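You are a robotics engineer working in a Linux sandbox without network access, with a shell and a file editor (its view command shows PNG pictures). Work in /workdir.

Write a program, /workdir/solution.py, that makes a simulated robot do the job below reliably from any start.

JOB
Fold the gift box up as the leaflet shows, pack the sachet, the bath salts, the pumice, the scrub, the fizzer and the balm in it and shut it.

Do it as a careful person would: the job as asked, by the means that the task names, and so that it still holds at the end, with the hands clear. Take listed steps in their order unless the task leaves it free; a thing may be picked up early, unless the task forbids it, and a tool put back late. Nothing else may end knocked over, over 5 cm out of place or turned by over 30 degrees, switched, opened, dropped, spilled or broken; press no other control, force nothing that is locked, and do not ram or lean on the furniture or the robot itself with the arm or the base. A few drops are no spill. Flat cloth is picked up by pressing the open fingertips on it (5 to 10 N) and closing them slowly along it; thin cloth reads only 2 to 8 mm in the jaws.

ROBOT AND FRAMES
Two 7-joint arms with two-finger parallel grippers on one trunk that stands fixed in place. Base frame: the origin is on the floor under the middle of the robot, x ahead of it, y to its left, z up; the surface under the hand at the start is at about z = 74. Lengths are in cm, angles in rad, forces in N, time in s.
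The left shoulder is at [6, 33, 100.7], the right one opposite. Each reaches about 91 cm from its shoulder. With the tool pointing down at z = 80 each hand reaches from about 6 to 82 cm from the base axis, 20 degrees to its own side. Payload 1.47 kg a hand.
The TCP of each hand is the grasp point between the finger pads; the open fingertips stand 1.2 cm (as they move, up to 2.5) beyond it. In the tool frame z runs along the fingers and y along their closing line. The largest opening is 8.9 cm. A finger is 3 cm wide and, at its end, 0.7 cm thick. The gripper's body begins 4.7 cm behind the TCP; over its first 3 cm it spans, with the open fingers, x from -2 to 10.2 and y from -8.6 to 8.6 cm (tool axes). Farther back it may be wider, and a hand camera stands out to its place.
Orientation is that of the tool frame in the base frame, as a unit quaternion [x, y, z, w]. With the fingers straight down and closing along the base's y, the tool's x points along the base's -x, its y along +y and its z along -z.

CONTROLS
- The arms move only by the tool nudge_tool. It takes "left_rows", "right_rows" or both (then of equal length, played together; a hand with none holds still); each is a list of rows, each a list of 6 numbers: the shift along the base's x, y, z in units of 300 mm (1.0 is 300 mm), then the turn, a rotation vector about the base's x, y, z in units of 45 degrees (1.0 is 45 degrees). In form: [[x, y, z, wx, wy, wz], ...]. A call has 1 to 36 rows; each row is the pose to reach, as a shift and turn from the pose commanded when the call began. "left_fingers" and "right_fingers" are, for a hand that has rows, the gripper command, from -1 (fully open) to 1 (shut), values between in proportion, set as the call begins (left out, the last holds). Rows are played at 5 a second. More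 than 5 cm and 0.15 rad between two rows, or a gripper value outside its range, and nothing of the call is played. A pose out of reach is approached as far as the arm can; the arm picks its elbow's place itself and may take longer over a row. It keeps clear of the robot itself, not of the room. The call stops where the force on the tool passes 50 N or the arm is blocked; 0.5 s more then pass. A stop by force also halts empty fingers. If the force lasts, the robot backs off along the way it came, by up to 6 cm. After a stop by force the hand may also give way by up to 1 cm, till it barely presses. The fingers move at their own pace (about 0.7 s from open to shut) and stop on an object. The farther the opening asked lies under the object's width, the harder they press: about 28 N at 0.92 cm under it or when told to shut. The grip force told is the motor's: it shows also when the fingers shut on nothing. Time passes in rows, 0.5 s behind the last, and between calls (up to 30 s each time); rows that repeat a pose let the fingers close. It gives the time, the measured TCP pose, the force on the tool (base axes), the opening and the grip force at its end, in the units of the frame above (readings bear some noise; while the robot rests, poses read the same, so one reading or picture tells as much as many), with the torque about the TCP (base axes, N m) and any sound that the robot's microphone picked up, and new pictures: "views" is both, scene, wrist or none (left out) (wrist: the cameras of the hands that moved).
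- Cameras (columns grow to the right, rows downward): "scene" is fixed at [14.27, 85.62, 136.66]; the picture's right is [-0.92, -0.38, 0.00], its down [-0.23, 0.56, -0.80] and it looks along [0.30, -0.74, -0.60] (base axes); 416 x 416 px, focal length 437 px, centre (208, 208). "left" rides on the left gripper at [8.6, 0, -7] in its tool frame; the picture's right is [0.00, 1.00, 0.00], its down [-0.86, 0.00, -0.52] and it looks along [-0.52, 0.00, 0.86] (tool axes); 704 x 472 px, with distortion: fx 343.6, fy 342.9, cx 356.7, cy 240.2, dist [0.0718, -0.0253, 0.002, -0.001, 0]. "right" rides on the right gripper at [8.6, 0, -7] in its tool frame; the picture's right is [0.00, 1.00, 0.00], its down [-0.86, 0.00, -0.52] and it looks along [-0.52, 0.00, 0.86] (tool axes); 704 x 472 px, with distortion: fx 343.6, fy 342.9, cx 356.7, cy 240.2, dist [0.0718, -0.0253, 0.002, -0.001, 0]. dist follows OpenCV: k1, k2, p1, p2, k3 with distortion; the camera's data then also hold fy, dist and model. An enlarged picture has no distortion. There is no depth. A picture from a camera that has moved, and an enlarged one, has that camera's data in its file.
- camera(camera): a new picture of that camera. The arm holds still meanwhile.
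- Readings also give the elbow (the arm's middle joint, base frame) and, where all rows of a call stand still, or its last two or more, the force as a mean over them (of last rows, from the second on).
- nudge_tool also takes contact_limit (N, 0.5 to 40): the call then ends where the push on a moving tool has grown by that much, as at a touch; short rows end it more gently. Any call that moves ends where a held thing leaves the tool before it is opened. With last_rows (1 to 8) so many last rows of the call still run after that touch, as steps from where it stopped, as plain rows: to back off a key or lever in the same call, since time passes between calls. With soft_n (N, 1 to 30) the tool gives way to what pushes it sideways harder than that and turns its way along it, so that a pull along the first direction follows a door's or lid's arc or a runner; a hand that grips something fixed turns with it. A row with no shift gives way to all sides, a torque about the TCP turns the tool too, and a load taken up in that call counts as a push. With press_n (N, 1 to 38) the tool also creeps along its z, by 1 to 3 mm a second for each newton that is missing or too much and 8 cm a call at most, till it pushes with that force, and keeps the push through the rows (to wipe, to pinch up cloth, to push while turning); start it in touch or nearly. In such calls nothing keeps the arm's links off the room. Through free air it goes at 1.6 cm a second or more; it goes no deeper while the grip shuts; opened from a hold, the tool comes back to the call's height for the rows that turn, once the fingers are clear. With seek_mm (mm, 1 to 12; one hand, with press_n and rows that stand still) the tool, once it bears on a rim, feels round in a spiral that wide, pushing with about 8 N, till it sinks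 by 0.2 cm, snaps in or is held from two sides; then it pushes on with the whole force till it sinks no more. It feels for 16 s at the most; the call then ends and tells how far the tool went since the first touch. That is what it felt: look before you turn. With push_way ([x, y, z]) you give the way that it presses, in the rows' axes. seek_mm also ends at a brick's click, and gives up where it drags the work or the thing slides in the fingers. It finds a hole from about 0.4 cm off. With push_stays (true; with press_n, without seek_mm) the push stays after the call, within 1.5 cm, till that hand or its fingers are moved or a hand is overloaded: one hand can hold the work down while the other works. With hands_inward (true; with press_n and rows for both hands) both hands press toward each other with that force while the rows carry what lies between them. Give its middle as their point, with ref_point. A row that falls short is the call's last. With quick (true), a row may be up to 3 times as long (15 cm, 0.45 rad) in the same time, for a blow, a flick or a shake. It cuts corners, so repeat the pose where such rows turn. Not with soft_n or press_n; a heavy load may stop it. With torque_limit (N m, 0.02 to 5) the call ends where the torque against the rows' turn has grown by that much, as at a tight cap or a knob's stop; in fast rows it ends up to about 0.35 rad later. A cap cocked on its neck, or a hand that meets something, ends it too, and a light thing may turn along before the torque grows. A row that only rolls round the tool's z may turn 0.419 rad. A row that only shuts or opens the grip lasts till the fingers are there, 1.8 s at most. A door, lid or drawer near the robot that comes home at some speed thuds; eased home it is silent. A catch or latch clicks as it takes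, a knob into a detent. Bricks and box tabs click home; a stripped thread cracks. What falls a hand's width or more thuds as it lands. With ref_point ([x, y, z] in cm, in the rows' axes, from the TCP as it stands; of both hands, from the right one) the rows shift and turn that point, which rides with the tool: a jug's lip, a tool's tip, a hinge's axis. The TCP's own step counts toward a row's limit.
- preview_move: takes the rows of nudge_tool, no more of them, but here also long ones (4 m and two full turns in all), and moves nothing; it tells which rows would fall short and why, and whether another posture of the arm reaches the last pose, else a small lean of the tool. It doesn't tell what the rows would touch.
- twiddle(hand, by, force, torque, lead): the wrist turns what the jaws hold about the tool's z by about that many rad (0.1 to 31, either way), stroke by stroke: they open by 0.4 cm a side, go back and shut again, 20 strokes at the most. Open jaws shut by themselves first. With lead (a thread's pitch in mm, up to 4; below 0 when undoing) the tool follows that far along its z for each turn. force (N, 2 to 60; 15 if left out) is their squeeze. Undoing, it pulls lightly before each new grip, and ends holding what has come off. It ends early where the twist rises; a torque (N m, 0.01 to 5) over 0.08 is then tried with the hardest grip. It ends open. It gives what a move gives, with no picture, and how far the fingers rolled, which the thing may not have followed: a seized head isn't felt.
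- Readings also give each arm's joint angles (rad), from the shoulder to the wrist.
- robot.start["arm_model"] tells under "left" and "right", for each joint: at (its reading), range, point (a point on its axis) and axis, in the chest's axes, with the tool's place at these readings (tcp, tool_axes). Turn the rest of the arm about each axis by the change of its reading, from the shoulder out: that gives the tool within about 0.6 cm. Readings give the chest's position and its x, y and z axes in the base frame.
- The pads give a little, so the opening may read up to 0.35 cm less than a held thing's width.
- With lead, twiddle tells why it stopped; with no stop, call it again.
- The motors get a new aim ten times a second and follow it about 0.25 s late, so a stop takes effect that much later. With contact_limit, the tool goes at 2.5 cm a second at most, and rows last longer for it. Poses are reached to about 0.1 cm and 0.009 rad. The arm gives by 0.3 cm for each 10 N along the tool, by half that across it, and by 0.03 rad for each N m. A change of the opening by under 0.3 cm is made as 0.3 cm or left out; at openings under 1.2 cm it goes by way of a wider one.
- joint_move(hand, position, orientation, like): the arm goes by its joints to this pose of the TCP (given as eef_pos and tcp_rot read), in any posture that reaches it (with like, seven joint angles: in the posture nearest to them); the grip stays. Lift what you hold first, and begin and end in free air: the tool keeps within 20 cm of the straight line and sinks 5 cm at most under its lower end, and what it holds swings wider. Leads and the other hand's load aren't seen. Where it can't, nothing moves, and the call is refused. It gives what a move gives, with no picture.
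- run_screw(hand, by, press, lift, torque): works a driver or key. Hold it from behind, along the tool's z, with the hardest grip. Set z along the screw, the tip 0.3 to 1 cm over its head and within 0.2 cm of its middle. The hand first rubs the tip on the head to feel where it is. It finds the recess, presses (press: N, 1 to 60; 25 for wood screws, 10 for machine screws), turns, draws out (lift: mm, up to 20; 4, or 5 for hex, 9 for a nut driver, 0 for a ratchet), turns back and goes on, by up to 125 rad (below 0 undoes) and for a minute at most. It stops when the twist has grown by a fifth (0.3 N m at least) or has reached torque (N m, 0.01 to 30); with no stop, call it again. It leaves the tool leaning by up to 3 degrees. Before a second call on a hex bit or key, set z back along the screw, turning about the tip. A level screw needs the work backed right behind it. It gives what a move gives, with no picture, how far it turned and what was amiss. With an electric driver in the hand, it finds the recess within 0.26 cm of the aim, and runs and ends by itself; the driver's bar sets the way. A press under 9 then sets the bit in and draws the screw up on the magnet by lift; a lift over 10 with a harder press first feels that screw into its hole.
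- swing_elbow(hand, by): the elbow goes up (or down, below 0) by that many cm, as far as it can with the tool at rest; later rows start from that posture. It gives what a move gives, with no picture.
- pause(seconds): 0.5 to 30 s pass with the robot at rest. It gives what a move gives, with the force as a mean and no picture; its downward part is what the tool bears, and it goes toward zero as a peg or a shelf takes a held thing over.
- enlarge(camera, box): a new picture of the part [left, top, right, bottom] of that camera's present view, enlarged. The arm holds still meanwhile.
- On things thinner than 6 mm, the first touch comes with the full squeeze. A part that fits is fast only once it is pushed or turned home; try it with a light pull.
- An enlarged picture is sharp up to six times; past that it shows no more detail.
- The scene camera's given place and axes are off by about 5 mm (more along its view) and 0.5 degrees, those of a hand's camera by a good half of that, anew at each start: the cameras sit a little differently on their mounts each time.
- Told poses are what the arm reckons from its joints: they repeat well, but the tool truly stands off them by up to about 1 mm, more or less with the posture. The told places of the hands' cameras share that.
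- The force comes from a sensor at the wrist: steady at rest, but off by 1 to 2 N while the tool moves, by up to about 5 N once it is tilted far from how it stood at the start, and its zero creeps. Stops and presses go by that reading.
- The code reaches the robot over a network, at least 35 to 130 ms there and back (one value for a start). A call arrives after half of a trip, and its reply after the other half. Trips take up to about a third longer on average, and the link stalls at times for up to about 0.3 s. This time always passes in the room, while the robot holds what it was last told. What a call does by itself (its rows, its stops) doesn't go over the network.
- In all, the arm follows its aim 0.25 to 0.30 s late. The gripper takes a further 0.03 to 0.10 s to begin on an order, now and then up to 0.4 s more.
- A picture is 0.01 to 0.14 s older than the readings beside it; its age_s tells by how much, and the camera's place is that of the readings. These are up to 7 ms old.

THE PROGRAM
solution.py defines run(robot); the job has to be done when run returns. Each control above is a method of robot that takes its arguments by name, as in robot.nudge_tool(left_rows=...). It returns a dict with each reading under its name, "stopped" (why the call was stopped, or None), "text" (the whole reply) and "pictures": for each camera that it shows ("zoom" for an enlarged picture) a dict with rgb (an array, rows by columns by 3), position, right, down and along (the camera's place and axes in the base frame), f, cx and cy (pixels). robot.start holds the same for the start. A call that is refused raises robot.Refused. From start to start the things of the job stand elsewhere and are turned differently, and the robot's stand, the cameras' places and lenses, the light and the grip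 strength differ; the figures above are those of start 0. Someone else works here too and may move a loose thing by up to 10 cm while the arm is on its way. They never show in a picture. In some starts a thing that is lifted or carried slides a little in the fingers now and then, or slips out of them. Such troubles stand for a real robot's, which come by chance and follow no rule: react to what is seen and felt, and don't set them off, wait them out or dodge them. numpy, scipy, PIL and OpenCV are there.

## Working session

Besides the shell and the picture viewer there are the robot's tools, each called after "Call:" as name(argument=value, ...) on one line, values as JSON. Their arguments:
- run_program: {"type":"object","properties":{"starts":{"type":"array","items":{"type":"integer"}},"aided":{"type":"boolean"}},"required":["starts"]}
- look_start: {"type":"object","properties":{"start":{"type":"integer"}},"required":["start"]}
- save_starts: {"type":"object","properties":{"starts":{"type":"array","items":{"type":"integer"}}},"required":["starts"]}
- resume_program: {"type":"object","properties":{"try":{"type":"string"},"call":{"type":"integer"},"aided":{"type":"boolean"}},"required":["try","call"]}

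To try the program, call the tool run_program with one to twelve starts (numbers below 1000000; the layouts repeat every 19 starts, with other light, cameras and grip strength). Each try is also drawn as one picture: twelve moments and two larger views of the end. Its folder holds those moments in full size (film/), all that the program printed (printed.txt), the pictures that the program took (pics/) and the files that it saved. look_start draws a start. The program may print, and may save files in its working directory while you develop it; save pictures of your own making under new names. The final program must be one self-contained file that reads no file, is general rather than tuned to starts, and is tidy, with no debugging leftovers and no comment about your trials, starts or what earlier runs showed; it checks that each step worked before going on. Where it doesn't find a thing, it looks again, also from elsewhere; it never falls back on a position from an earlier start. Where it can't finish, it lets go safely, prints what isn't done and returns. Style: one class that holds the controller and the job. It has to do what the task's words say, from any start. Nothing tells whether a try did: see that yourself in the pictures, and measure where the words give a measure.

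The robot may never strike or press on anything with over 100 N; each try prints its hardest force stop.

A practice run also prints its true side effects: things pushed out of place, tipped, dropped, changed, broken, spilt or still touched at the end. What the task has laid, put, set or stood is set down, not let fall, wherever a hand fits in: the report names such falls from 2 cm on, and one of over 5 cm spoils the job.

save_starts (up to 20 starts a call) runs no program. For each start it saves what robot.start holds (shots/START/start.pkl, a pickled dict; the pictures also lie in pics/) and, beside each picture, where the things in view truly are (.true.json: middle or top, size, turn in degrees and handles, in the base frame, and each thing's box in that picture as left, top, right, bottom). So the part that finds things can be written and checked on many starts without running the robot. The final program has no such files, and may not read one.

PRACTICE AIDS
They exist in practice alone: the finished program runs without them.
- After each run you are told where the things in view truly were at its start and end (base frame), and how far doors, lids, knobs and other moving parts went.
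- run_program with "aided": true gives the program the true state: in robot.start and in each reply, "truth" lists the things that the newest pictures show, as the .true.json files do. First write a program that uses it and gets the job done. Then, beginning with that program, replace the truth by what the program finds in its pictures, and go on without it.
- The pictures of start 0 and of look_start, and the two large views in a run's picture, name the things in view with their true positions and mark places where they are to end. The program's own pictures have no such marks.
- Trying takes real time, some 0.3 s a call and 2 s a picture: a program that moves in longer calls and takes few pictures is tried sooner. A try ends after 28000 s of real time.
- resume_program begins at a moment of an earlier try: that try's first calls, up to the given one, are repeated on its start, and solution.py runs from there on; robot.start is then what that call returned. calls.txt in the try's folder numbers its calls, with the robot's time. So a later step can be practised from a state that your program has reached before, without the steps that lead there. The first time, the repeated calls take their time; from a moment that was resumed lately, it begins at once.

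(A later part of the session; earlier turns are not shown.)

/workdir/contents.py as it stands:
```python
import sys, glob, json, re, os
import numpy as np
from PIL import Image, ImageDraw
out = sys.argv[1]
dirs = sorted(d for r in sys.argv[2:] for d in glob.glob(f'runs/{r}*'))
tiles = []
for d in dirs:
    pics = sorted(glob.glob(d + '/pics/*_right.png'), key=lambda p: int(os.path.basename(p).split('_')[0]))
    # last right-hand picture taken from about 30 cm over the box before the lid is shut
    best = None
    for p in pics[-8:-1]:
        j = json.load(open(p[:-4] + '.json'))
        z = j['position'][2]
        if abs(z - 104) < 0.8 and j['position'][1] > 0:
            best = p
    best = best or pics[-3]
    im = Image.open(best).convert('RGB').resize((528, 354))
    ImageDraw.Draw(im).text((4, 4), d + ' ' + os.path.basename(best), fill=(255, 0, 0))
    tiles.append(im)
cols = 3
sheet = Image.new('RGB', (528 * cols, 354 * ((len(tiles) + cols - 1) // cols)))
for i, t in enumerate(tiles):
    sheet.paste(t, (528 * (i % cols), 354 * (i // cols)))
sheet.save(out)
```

Call:
run_program(starts=[451,455,438,445,442,437])

```text
start 451: the program ran to its end; ended at 1047 s after 680 calls; force stops 0; side effects: none; picture: runs/109_start451/film.png
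truly, at the start (base frame, cm): gift box middle [33.8, 13.2, 74.1], turned -10.0 degrees; sachet middle [26.6, -21.1, 75.6], turned 16.0 degrees; gift box inside top [33.9, 13.3, 74.3], turned -10.0 degrees; bath salts middle [38.7, -36.5, 75.7], turned 7.0 degrees; pumice middle [28.3, -29.7, 75.5], turned 12.0 degrees; scrub middle [30.3, -38.3, 75.6], turned 4.0 degrees; fizzer middle [35.1, -19.2, 75.6], turned 12.0 degrees; balm middle [36.9, -27.8, 75.4], turned 22.0 degrees; gift box right front ear middle [43.8, 0.5, 74.1], turned to -0.0 degrees (shut 90.0, open 0.0); gift box right side middle [45.7, 11.1, 74.1], turned to 0.0 degrees (shut 90.0, open 0.0); gift box leaflet middle [67.4, 9.1, 87.3], turned -96.0 degrees; gift box front wall middle [32.0, 2.7, 74.1], turned to -0.0 degrees (shut 90.0, open 0.0); gift box wall top middle [31.5, 0.1, 74.1], turned to -0.0 degrees (shut 90.0, open 0.0); gift box inner wall middle [31.0, -2.6, 74.1], turned to 0.0 degrees (shut 90.0, open 0.0); gift box right back ear middle [47.5, 21.4, 74.1], turned to 0.0 degrees (shut 90.0, open 0.0); pink toiletry tray middle [32.6, -28.8, 74.6], turned 12.0 degrees
truly, at the end (base frame, cm): gift box middle [41.2, 19.6, 74.1], turned 0.0 degrees; gift box inside top [41.2, 19.8, 74.3], turned 0.0 degrees; gift box wall top middle [41.2, 11.8, 79.0], turned to 83.1 degrees (shut 90.0, open 0.0); gift box right front ear middle [48.0, 11.8, 76.6], turned to 89.6 degrees (shut 90.0, open 0.0); gift box front wall middle [41.2, 11.4, 76.6], turned to 89.5 degrees (shut 90.0, open 0.0); gift box lid flap middle [41.2, 12.5, 77.0], turned to 87.7 degrees (shut 90.0, open 0.0); gift box inner wall middle [41.2, 12.1, 76.7], turned to 97.0 degrees (shut 90.0, open 0.0);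 gift box leaflet middle [67.4, 9.1, 87.3], turned -96.0 degrees; gift box lid middle [41.2, 20.2, 78.9], turned to 91.2 degrees (shut 90.0, open 0.0); gift box right lid wing middle [50.1, 19.9, 77.1], turned to 100.7 degrees (shut 90.0, open 0.0); gift box right side middle [50.9, 19.6, 76.6], turned to 89.1 degrees (shut 90.0, open 0.0); gift box left lid wing middle [32.3, 19.9, 77.1], turned to 99.8 degrees (shut 90.0, open 0.0); gift box left side middle [31.6, 19.6, 76.6], turned to 90.3 degrees (shut 90.0, open 0.0); gift box right back ear middle [48.2, 27.5, 76.6], turned to 89.5 degrees (shut 90.0, open 0.0); gift box back wall middle [41.2, 27.8, 76.6], turned to 88.9 degrees (shut 90.0, open 0.0); pink toiletry tray middle [32.6, -28.8, 74.6], turned 12.0 degrees
truly, parts that move: gift box right front ear turns from 90 (shut) to 0 (open) degrees: -0 at the start, -27.9 to 143.9 on the way, 89.6 at the end; gift box right side turns from 90 (shut) to 0 (open) degrees: 0 at the start, 0 to 146.5 on the way, 89.1 at the end; gift box front wall turns from 90 (shut) to 0 (open) degrees: -0 at the start, -0 to 90.7 on the way, 89.5 at the end; gift box wall top turns from 90 (shut) to 0 (open) degrees: -0 at the start, -0 to 98.8 on the way, 83.1 at the end; gift box inner wall turns from 90 (shut) to 0 (open) degrees: 0 at the start, 0 to 107.1 on the way, 97 at the end; gift box right back ear turns from 90 (shut) to 0 (open) degrees: 0 at the start, -27.9 to 145.7 on the way, 89.5 at the end; gift box back wall turns from 90 (shut) to 0 (open) degrees: -0 at the start, -0 to 90.6 on the way, 88.9 at the end; gift box lid turns from 90 (shut) to 0 (open) degrees: 0 at the start, 0 to 91.2 on the way, 91.2 at the end
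The box is folded, packed and shut.

start 455: the program ran to its end; ended at 1040 s after 639 calls; force stops 0; side effects: none; picture: runs/109_start455/film.png
truly, at the start (base frame, cm): gift box middle [42.1, 22.1, 74.1], turned 5.0 degrees; sachet middle [61.7, -12.1, 75.6], turned -85.0 degrees; gift box inside top [42.1, 22.3, 74.3], turned 5.0 degrees; bath salts middle [44.2, -20.8, 75.7], turned -94.0 degrees; pumice middle [52.9, -12.0, 75.5], turned -89.0 degrees; scrub middle [44.1, -12.2, 75.6], turned -97.0 degrees; fizzer middle [61.8, -20.8, 75.6], turned -89.0 degrees; balm middle [53.0, -20.8, 75.4], turned -79.0 degrees; gift box front wall middle [43.1, 11.6, 74.1], turned to -0.0 degrees (shut 90.0, open 0.0); gift box wall top middle [43.3, 8.9, 74.1], turned to -0.0 degrees (shut 90.0, open 0.0); gift box left side middle [30.1, 21.0, 74.1], turned to 0.0 degrees (shut 90.0, open 0.0); gift box inner wall middle [43.6, 6.2, 74.1], turned to 0.0 degrees (shut 90.0, open 0.0); gift box right side middle [54.1, 23.2, 74.1], turned to 0.0 degrees (shut 90.0, open 0.0); gift box back wall middle [41.1, 32.7, 74.1], turned to -0.0 degrees (shut 90.0, open 0.0); gift box left front ear middle [31.1, 10.3, 74.1], turned to -0.0 degrees (shut 90.0, open 0.0); gift box right front ear middle [55.1, 12.5, 74.1], turned to -0.0 degrees (shut 90.0, open 0.0)
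truly, at the end (base frame, cm): gift box middle [43.2, 18.6, 74.1], turned 0.0 degrees; gift box inside top [43.2, 18.7, 74.3], turned 0.0 degrees; gift box wall top middle [43.2, 10.7, 79.0], turned to 82.8 degrees (shut 90.0, open 0.0); gift box right front ear middle [49.9, 10.7, 76.6], turned to 89.6 degrees (shut 90.0, open 0.0); gift box front wall middle [43.2, 10.4, 76.6], turned to 89.5 degrees (shut 90.0, open 0.0); gift box lid flap middle [43.2, 11.4, 76.9], turned to 88.0 degrees (shut 90.0, open 0.0); gift box inner wall middle [43.2, 11.0, 76.7], turned to 97.6 degrees (shut 90.0, open 0.0); gift box lid middle [43.2, 19.1, 78.9], turned to 90.7 degrees (shut 90.0, open 0.0); gift box right lid wing middle [52.1, 18.8, 77.1], turned to 100.9 degrees (shut 90.0, open 0.0); gift box right side middle [52.9, 18.5, 76.6], turned to 89.2 degrees (shut 90.0, open 0.0); pink toiletry tray middle [52.9, -16.4, 74.6], turned -89.0 degrees; gift box left lid wing middle [34.3, 18.8, 77.1], turned to 100.8 degrees (shut 90.0, open 0.0); gift box left side middle [33.6, 18.6, 76.6], turned to 90.0 degrees (shut 90.0, open 0.0); gift box right back ear middle [50.2, 26.4, 76.6], turned to 89.5 degrees (shut 90.0, open 0.0); gift box back wall middle [43.2, 26.7, 76.6], turned to 89.6 degrees (shut 90.0, open 0.0); gift box leaflet middle [69.8, 26.0, 87.3], turned -90.0 degrees
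truly, parts that move: gift box front wall turns from 90 (shut) to 0 (open) degrees: -0 at the start, -0 to 90.5 on the way, 89.5 at the end; gift box wall top turns from 90 (shut) to 0 (open) degrees: -0 at the start, -0 to 98.1 on the way, 82.8 at the end; gift box left side turns from 90 (shut) to 0 (open) degrees: 0 at the start, 0 to 155.6 on the way, 90 at the end; gift box inner wall turns from 90 (shut) to 0 (open) degrees: 0 at the start, 0 to 109.8 on the way, 97.6 at the end; gift box right side turns from 90 (shut) to 0 (open) degrees: 0 at the start, 0 to 146.9 on the way, 89.2 at the end; gift box back wall turns from 90 (shut) to 0 (open) degrees: -0 at the start, -0 to 90.6 on the way, 89.6 at the end; gift box left front ear turns from 90 (shut) to 0 (open) degrees: -0 at the start, -61.9 to 148.2 on the way, 89.6 at the end; gift box right front ear turns from 90 (shut) to 0 (open) degrees: -0 at the start, -28.6 to 146.4 on the way, 89.6 at the end
packing the sachet: a finger has landed on something
The box is folded, packed and shut.

start 438: the program ran to its end; ended at 1121 s after 705 calls; force stops 0; side effects: none; picture: runs/109_start438/film.png
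truly, at the start (base frame, cm): gift box middle [67.9, 23.4, 74.1], turned 38.0 degrees; sachet middle [58.6, -13.4, 75.6], turned 65.0 degrees; gift box inside top [67.8, 23.6, 74.3], turned 38.0 degrees; bath salts middle [78.1, -14.5, 75.7], turned 56.0 degrees; pumice middle [66.2, -17.9, 75.5], turned 61.0 degrees; scrub middle [74.0, -22.0, 75.6], turned 53.0 degrees; fizzer middle [62.8, -5.8, 75.6], turned 61.0 degrees; balm middle [70.5, -10.2, 75.4], turned 71.0 degrees; gift box left back ear middle [51.9, 24.2, 74.1], turned to 0.0 degrees (shut 90.0, open 0.0); gift box left side middle [58.4, 16.0, 74.1], turned to 0.0 degrees (shut 90.0, open 0.0); gift box left lid wing middle [46.2, 33.0, 74.1], turned to 0.0 degrees (shut 90.0, open 0.0); gift box back wall middle [61.3, 31.7, 74.1], turned to -0.0 degrees (shut 90.0, open 0.0); gift box lid middle [55.1, 39.6, 74.1], turned to -0.0 degrees (shut 90.0, open 0.0); gift box left front ear middle [65.1, 7.5, 74.1], turned to -0.0 degrees (shut 90.0, open 0.0); gift box front wall middle [74.4, 15.1, 74.1], turned to -0.0 degrees (shut 90.0, open 0.0); gift box lid flap middle [49.2, 47.2, 74.1], turned to 0.0 degrees (shut 90.0, open 0.0)
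truly, at the end (base frame, cm): gift box middle [58.3, 13.6, 74.1], turned 0.0 degrees; gift box inside top [58.3, 13.7, 74.3], turned 0.0 degrees; gift box wall top middle [58.3, 5.7, 79.0], turned to 81.7 degrees (shut 90.0, open 0.0); gift box right front ear middle [65.1, 5.7, 76.6], turned to 89.6 degrees (shut 90.0, open 0.0); gift box front wall middle [58.3, 5.4, 76.6], turned to 89.5 degrees (shut 90.0, open 0.0); gift box lid flap middle [58.3, 6.4, 77.0], turned to 88.5 degrees (shut 90.0, open 0.0); gift box inner wall middle [58.3, 6.1, 76.7], turned to 98.8 degrees (shut 90.0, open 0.0); pink toiletry tray middle [68.3, -14.0, 74.6], turned 61.0 degrees; gift box lid middle [58.3, 14.1, 78.9], turned to 90.2 degrees (shut 90.0, open 0.0); gift box right lid wing middle [67.2, 13.8, 77.1], turned to 100.8 degrees (shut 90.0, open 0.0); gift box right side middle [68.0, 13.6, 76.6], turned to 89.1 degrees (shut 90.0, open 0.0); gift box left lid wing middle [49.5, 13.8, 77.1], turned to 101.4 degrees (shut 90.0, open 0.0); gift box left side middle [48.7, 13.6, 76.6], turned to 90.1 degrees (shut 90.0, open 0.0); gift box right back ear middle [65.3, 21.4, 76.6], turned to 89.6 degrees (shut 90.0, open 0.0); gift box back wall middle [58.3, 21.7, 76.6], turned to 89.9 degrees (shut 90.0, open 0.0); gift box leaflet middle [99.3, 15.0, 87.3], turned -90.0 degrees
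truly, parts that move: gift box left back ear turns from 90 (shut) to 0 (open) degrees: 0 at the start, -50.7 to 147.3 on the way, 89.6 at the end; gift box left side turns from 90 (shut) to 0 (open) degrees: 0 at the start, 0 to 152.3 on the way, 90.1 at the end; gift box left lid wing turns from 90 (shut) to 0 (open) degrees: 0 at the start, 0 to 172 on the way, 101.4 at the end; gift box back wall turns from 90 (shut) to 0 (open) degrees: -0 at the start, -0 to 90.6 on the way, 89.9 at the end; gift box lid turns from 90 (shut) to 0 (open) degrees: -0 at the start, -0 to 90.2 on the way, 90.2 at the end; gift box left front ear turns from 90 (shut) to 0 (open) degrees: -0 at the start, -50.8 to 148.6 on the way, 89.6 at the end; gift box front wall turns from 90 (shut) to 0 (open) degrees: -0 at the start, -0 to 90.7 on the way, 89.5 at the end; gift box lid flap turns from 90 (shut) to 0 (open) degrees: 0 at the start, -18.3 to 111.6 on the way, 88.5 at the end
The box is folded, packed and shut.

start 445: the program ran to its end; ended at 1085 s after 652 calls; force stops 0; side effects: none; picture: runs/109_start445/film.png
truly, at the start (base frame, cm): gift box middle [66.1, 29.2, 74.1], turned -4.0 degrees; sachet middle [68.0, -24.9, 75.6], turned 172.0 degrees; gift box inside top [66.2, 29.4, 74.3], turned -4.0 degrees; bath salts middle [63.3, -5.9, 75.7], turned 163.0 degrees; pumice middle [70.0, -16.3, 75.5], turned 168.0 degrees; scrub middle [71.7, -7.7, 75.6], turned 160.0 degrees; fizzer middle [59.5, -23.1, 75.6], turned 168.0 degrees; balm middle [61.4, -14.5, 75.4], turned 178.0 degrees; gift box front wall middle [65.4, 18.6, 74.1], turned to -0.0 degrees (shut 90.0, open 0.0); gift box wall top middle [65.2, 15.9, 74.1], turned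 to -0.0 degrees (shut 90.0, open 0.0); gift box left front ear middle [53.3, 19.4, 74.1], turned to -0.0 degrees (shut 90.0, open 0.0); gift box left side middle [54.1, 30.1, 74.1], turned to 0.0 degrees (shut 90.0, open 0.0); gift box inner wall middle [65.0, 13.2, 74.1], turned to -0.0 degrees (shut 90.0, open 0.0); gift box right front ear middle [77.4, 17.6, 74.1], turned to -0.0 degrees (shut 90.0, open 0.0); gift box back wall middle [66.9, 39.7, 74.1], turned to -0.0 degrees (shut 90.0, open 0.0); gift box right side middle [78.2, 28.3, 74.1], turned to 0.0 degrees (shut 90.0, open 0.0)
truly, at the end (base frame, cm): gift box middle [58.4, 13.6, 74.1], turned 0.0 degrees; gift box inside top [58.4, 13.8, 74.3], turned 0.0 degrees; gift box wall top middle [58.4, 5.7, 79.0], turned to 81.9 degrees (shut 90.0, open 0.0); gift box right front ear middle [65.1, 5.8, 76.6], turned to 89.6 degrees (shut 90.0, open 0.0); gift box front wall middle [58.4, 5.4, 76.6], turned to 89.5 degrees (shut 90.0, open 0.0); gift box lid flap middle [58.4, 6.4, 77.0], turned to 88.0 degrees (shut 90.0, open 0.0); gift box inner wall middle [58.4, 6.1, 76.7], turned to 98.5 degrees (shut 90.0, open 0.0); pink toiletry tray middle [65.7, -15.4, 74.6], turned 168.0 degrees; gift box lid middle [58.4, 14.1, 78.9], turned to 90.7 degrees (shut 90.0, open 0.0); gift box right lid wing middle [67.2, 13.8, 77.1], turned to 101.1 degrees (shut 90.0, open 0.0); gift box right side middle [68.0, 13.6, 76.6], turned to 89.1 degrees (shut 90.0, open 0.0); gift box left lid wing middle [49.5, 13.8, 77.1], turned to 101.5 degrees (shut 90.0, open 0.0); gift box left side middle [48.7, 13.6, 76.6], turned to 90.3 degrees (shut 90.0, open 0.0); gift box right back ear middle [65.3, 21.4, 76.6],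 turned to 89.5 degrees (shut 90.0, open 0.0); gift box back wall middle [58.3, 21.8, 76.6], turned to 89.4 degrees (shut 90.0, open 0.0)
truly, parts that move: gift box front wall turns from 90 (shut) to 0 (open) degrees: -0 at the start, -0 to 90.6 on the way, 89.5 at the end; gift box wall top turns from 90 (shut) to 0 (open) degrees: -0 at the start, -0 to 98.9 on the way, 81.9 at the end; gift box left front ear turns from 90 (shut) to 0 (open) degrees: -0 at the start, -61.5 to 149.1 on the way, 89.6 at the end; gift box left side turns from 90 (shut) to 0 (open) degrees: 0 at the start, 0 to 155.5 on the way, 90.3 at the end; gift box inner wall turns from 90 (shut) to 0 (open) degrees: -0 at the start, -0 to 110 on the way, 98.5 at the end; gift box right front ear turns from 90 (shut) to 0 (open) degrees: -0 at the start, -25.4 to 143.4 on the way, 89.6 at the end; gift box back wall turns from 90 (shut) to 0 (open) degrees: -0 at the start, -0 to 90.6 on the way, 89.4 at the end; gift box right side turns from 90 (shut) to 0 (open) degrees: 0 at the start, 0 to 145.3 on the way, 89.1 at the end
The box is folded, packed and shut.

start 442: the program ran to its end; ended at 1123 s after 730 calls; force stops 0; side effects: none; picture: runs/109_start442/film.png
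truly, at the start (base frame, cm): gift box middle [44.1, 20.7, 74.1], turned 35.0 degrees; sachet middle [57.7, -27.7, 75.6], turned -167.0 degrees; gift box inside top [44.0, 20.8, 74.3], turned 35.0 degrees; bath salts middle [46.6, -11.7, 75.7], turned -176.0 degrees; pumice middle [56.5, -19.0, 75.5], turned -171.0 degrees; scrub middle [55.1, -10.3, 75.6], turned -179.0 degrees; fizzer middle [49.1, -29.1, 75.6], turned -171.0 degrees; balm middle [47.9, -20.4, 75.4], turned -161.0 degrees; pink toiletry tray middle [52.2, -19.7, 74.6], turned -171.0 degrees; gift box wall top middle [51.7, 9.8, 74.1], turned to -0.0 degrees (shut 90.0, open 0.0); gift box front wall middle [50.1, 12.0, 74.1], turned to -0.0 degrees (shut 90.0, open 0.0); gift box inner wall middle [53.2, 7.6, 74.1], turned to -0.0 degrees (shut 90.0, open 0.0); gift box left front ear middle [40.3, 5.0, 74.1], turned to -0.0 degrees (shut 90.0, open 0.0); gift box right front ear middle [60.1, 18.8, 74.1], turned to -0.0 degrees (shut 90.0, open 0.0); gift box left side middle [34.2, 13.8, 74.1], turned to 0.0 degrees (shut 90.0, open 0.0); gift box right side middle [53.9, 27.6, 74.1], turned to 0.0 degrees (shut 90.0, open 0.0)
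truly, at the end (base frame, cm): gift box middle [43.1, 18.5, 74.1], turned 0.0 degrees; gift box inside top [43.1, 18.7, 74.3], turned 0.0 degrees; gift box wall top middle [43.1, 10.7, 79.0], turned to 81.8 degrees (shut 90.0, open 0.0); gift box right front ear middle [49.8, 10.7, 76.6], turned to 89.6 degrees (shut 90.0, open 0.0); gift box front wall middle [43.1, 10.4, 76.6], turned to 89.5 degrees (shut 90.0, open 0.0); gift box lid flap middle [43.1, 11.4, 77.0], turned to 87.4 degrees (shut 90.0, open 0.0); gift box inner wall middle [43.1, 11.0, 76.7], turned to 98.6 degrees (shut 90.0, open 0.0); gift box lid middle [43.1, 19.1, 78.9], turned to 91.1 degrees (shut 90.0, open 0.0); gift box right lid wing middle [51.9, 18.8, 77.1], turned to 100.8 degrees (shut 90.0, open 0.0); gift box right side middle [52.8, 18.5, 76.6], turned to 89.2 degrees (shut 90.0, open 0.0); pink toiletry tray middle [52.2, -19.7, 74.6], turned -171.0 degrees; gift box left lid wing middle [34.2, 18.8, 77.1], turned to 100.9 degrees (shut 90.0, open 0.0); gift box left side middle [33.4, 18.6, 76.6], turned to 90.0 degrees (shut 90.0, open 0.0); gift box right back ear middle [50.1, 26.4, 76.6], turned to 89.5 degrees (shut 90.0, open 0.0); gift box back wall middle [43.1, 26.7, 76.6], turned to 89.0 degrees (shut 90.0, open 0.0); gift box leaflet middle [76.8, 24.3, 87.3], turned -80.0 degrees
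truly, parts that move: gift box wall top turns from 90 (shut) to 0 (open) degrees: -0 at the start, -0 to 97.6 on the way, 81.8 at the end; gift box front wall turns from 90 (shut) to 0 (open) degrees: -0 at the start, -0 to 90.5 on the way, 89.5 at the end; gift box inner wall turns from 90 (shut) to 0 (open) degrees: -0 at the start, -0 to 109.5 on the way, 98.6 at the end; gift box left front ear turns from 90 (shut) to 0 (open) degrees: -0 at the start, -59.6 to 147.6 on the way, 89.6 at the end; gift box right front ear turns from 90 (shut) to 0 (open) degrees: -0 at the start, -27.9 to 146.4 on the way, 89.6 at the end; gift box left side turns from 90 (shut) to 0 (open) degrees: 0 at the start, 0 to 154.9 on the way, 90 at the end; gift box right side turns from 90 (shut) to 0 (open) degrees: 0 at the start, 0 to 146.6 on the way, 89.2 at the end; gift box right back ear turns from 90 (shut) to 0 (open) degrees: 0 at the start, -27.9 to 144.4 on the way, 89.5 at the end
packing the sachet: a finger has landed on something
The box is folded, packed and shut.

start 437: the program ran to its end; ended at 1380 s after 912 calls; force stops 2, the hardest at 50 N; side effects: none; picture: runs/109_start437/film.png
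truly, at the start (base frame, cm): gift box middle [38.0, 16.4, 74.1], turned 2.0 degrees; sachet middle [53.0, -29.7, 75.6], turned -125.0 degrees; gift box inside top [38.0, 16.6, 74.3], turned 2.0 degrees; bath salts middle [33.9, -25.4, 75.7], turned -134.0 degrees; pumice middle [46.2, -24.1, 75.5], turned -129.0 degrees; scrub middle [39.3, -18.7, 75.6], turned -137.0 degrees; fizzer middle [47.5, -36.5, 75.6], turned -129.0 degrees; balm middle [40.7, -31.0, 75.4], turned -119.0 degrees; gift box inner wall middle [38.6, 0.4, 74.1], turned to 0.0 degrees (shut 90.0, open 0.0); gift box right front ear middle [50.4, 6.1, 74.1], turned to -0.0 degrees (shut 90.0, open 0.0); gift box wall top middle [38.5, 3.1, 74.1], turned to -0.0 degrees (shut 90.0, open 0.0); gift box front wall middle [38.4, 5.8, 74.1], turned to -0.0 degrees (shut 90.0, open 0.0); gift box leaflet middle [65.7, 12.9, 87.3], turned -95.0 degrees; gift box right side middle [50.1, 16.8, 74.1], turned to 0.0 degrees (shut 90.0, open 0.0); gift box left front ear middle [26.4, 5.2, 74.1], turned to -0.0 degrees (shut 90.0, open 0.0); pink toiletry tray middle [43.5, -27.5, 74.6], turned -129.0 degrees
truly, at the end (base frame, cm): gift box middle [39.2, 19.9, 74.1], turned 0.0 degrees; gift box inside top [39.2, 20.1, 74.3], turned 0.0 degrees; gift box wall top middle [39.2, 12.0, 79.0], turned to 77.2 degrees (shut 90.0, open 0.0); gift box right front ear middle [46.0, 12.0, 76.6], turned to 89.6 degrees (shut 90.0, open 0.0); gift box front wall middle [39.2, 11.7, 76.6], turned to 89.7 degrees (shut 90.0, open 0.0); gift box lid flap middle [39.2, 12.7, 77.0], turned to 87.7 degrees (shut 90.0, open 0.0); gift box inner wall middle [39.2, 12.4, 76.7], turned to 103.1 degrees (shut 90.0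, open 0.0); gift box lid middle [39.2, 20.5, 78.9], turned to 90.9 degrees (shut 90.0, open 0.0); gift box leaflet middle [65.7, 12.9, 87.3], turned -95.0 degrees; gift box right lid wing middle [48.1, 20.1, 77.1], turned to 101.0 degrees (shut 90.0, open 0.0); gift box right side middle [48.9, 19.8, 76.6], turned to 89.1 degrees (shut 90.0, open 0.0); gift box left lid wing middle [30.4, 20.2, 77.1], turned to 101.3 degrees (shut 90.0, open 0.0); gift box left side middle [29.6, 19.9, 76.6], turned to 91.4 degrees (shut 90.0, open 0.0); gift box right back ear middle [46.3, 27.7, 76.6], turned to 89.5 degrees (shut 90.0, open 0.0); gift box back wall middle [39.3, 28.1, 76.6], turned to 89.1 degrees (shut 90.0, open 0.0); pink toiletry tray middle [43.5, -27.5, 74.6], turned -129.0 degrees
truly, parts that move: gift box inner wall turns from 90 (shut) to 0 (open) degrees: 0 at the start, 0 to 123.3 on the way, 103.1 at the end; gift box right front ear turns from 90 (shut) to 0 (open) degrees: -0 at the start, -28.4 to 144.6 on the way, 89.6 at the end; gift box wall top turns from 90 (shut) to 0 (open) degrees: -0 at the start, -0 to 93.5 on the way, 77.2 at the end; gift box front wall turns from 90 (shut) to 0 (open) degrees: -0 at the start, -0 to 91 on the way, 89.7 at the end; gift box right side turns from 90 (shut) to 0 (open) degrees: 0 at the start, 0 to 146.9 on the way, 89.1 at the end; gift box left front ear turns from 90 (shut) to 0 (open) degrees: -0 at the start, -64.5 to 151.4 on the way, 89.6 at the end; gift box lid turns from 90 (shut) to 0 (open) degrees: 0 at the start, 0 to 90.9 on the way, 90.9 at the end; gift box back wall turns from 90 (shut) to 0 (open) degrees: -0 at the start, -0 to 90.6 on the way, 89.1 at the end
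the front wall: stopped in row 1 (left hand): the force on the tool passed its limit at 50 N (the readings are from after the stop); the commanded pose is now the measured one
the front wall: stopped in row 1 (left hand): the force on the tool passed its limit at 50 N (the readings are from after the stop); the commanded pose is now the measured one
packing the scrub: stopped in row 4 (right hand): the held thing left the tool; the commanded pose is now the measured one
The box is folded, packed and shut.
```

```bash
cd /workdir && python3 contents.py c109.png 109 && cat runs/109_start437/printed.txt | head; grep -n "stopped\|force" runs/109_start437/calls.txt | head -20
```

```text
the front wall: stopped in row 1 (left hand): the force on the tool passed its limit at 50 N (the readings are from after the stop); the commanded pose is now the measured one
the front wall: stopped in row 1 (left hand): the force on the tool passed its limit at 50 N (the readings are from after the stop); the commanded pose is now the measured one
packing the scrub: stopped in row 4 (right hand): the held thing left the tool; the commanded pose is now the measured one
The box is folded, packed and shut.
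```

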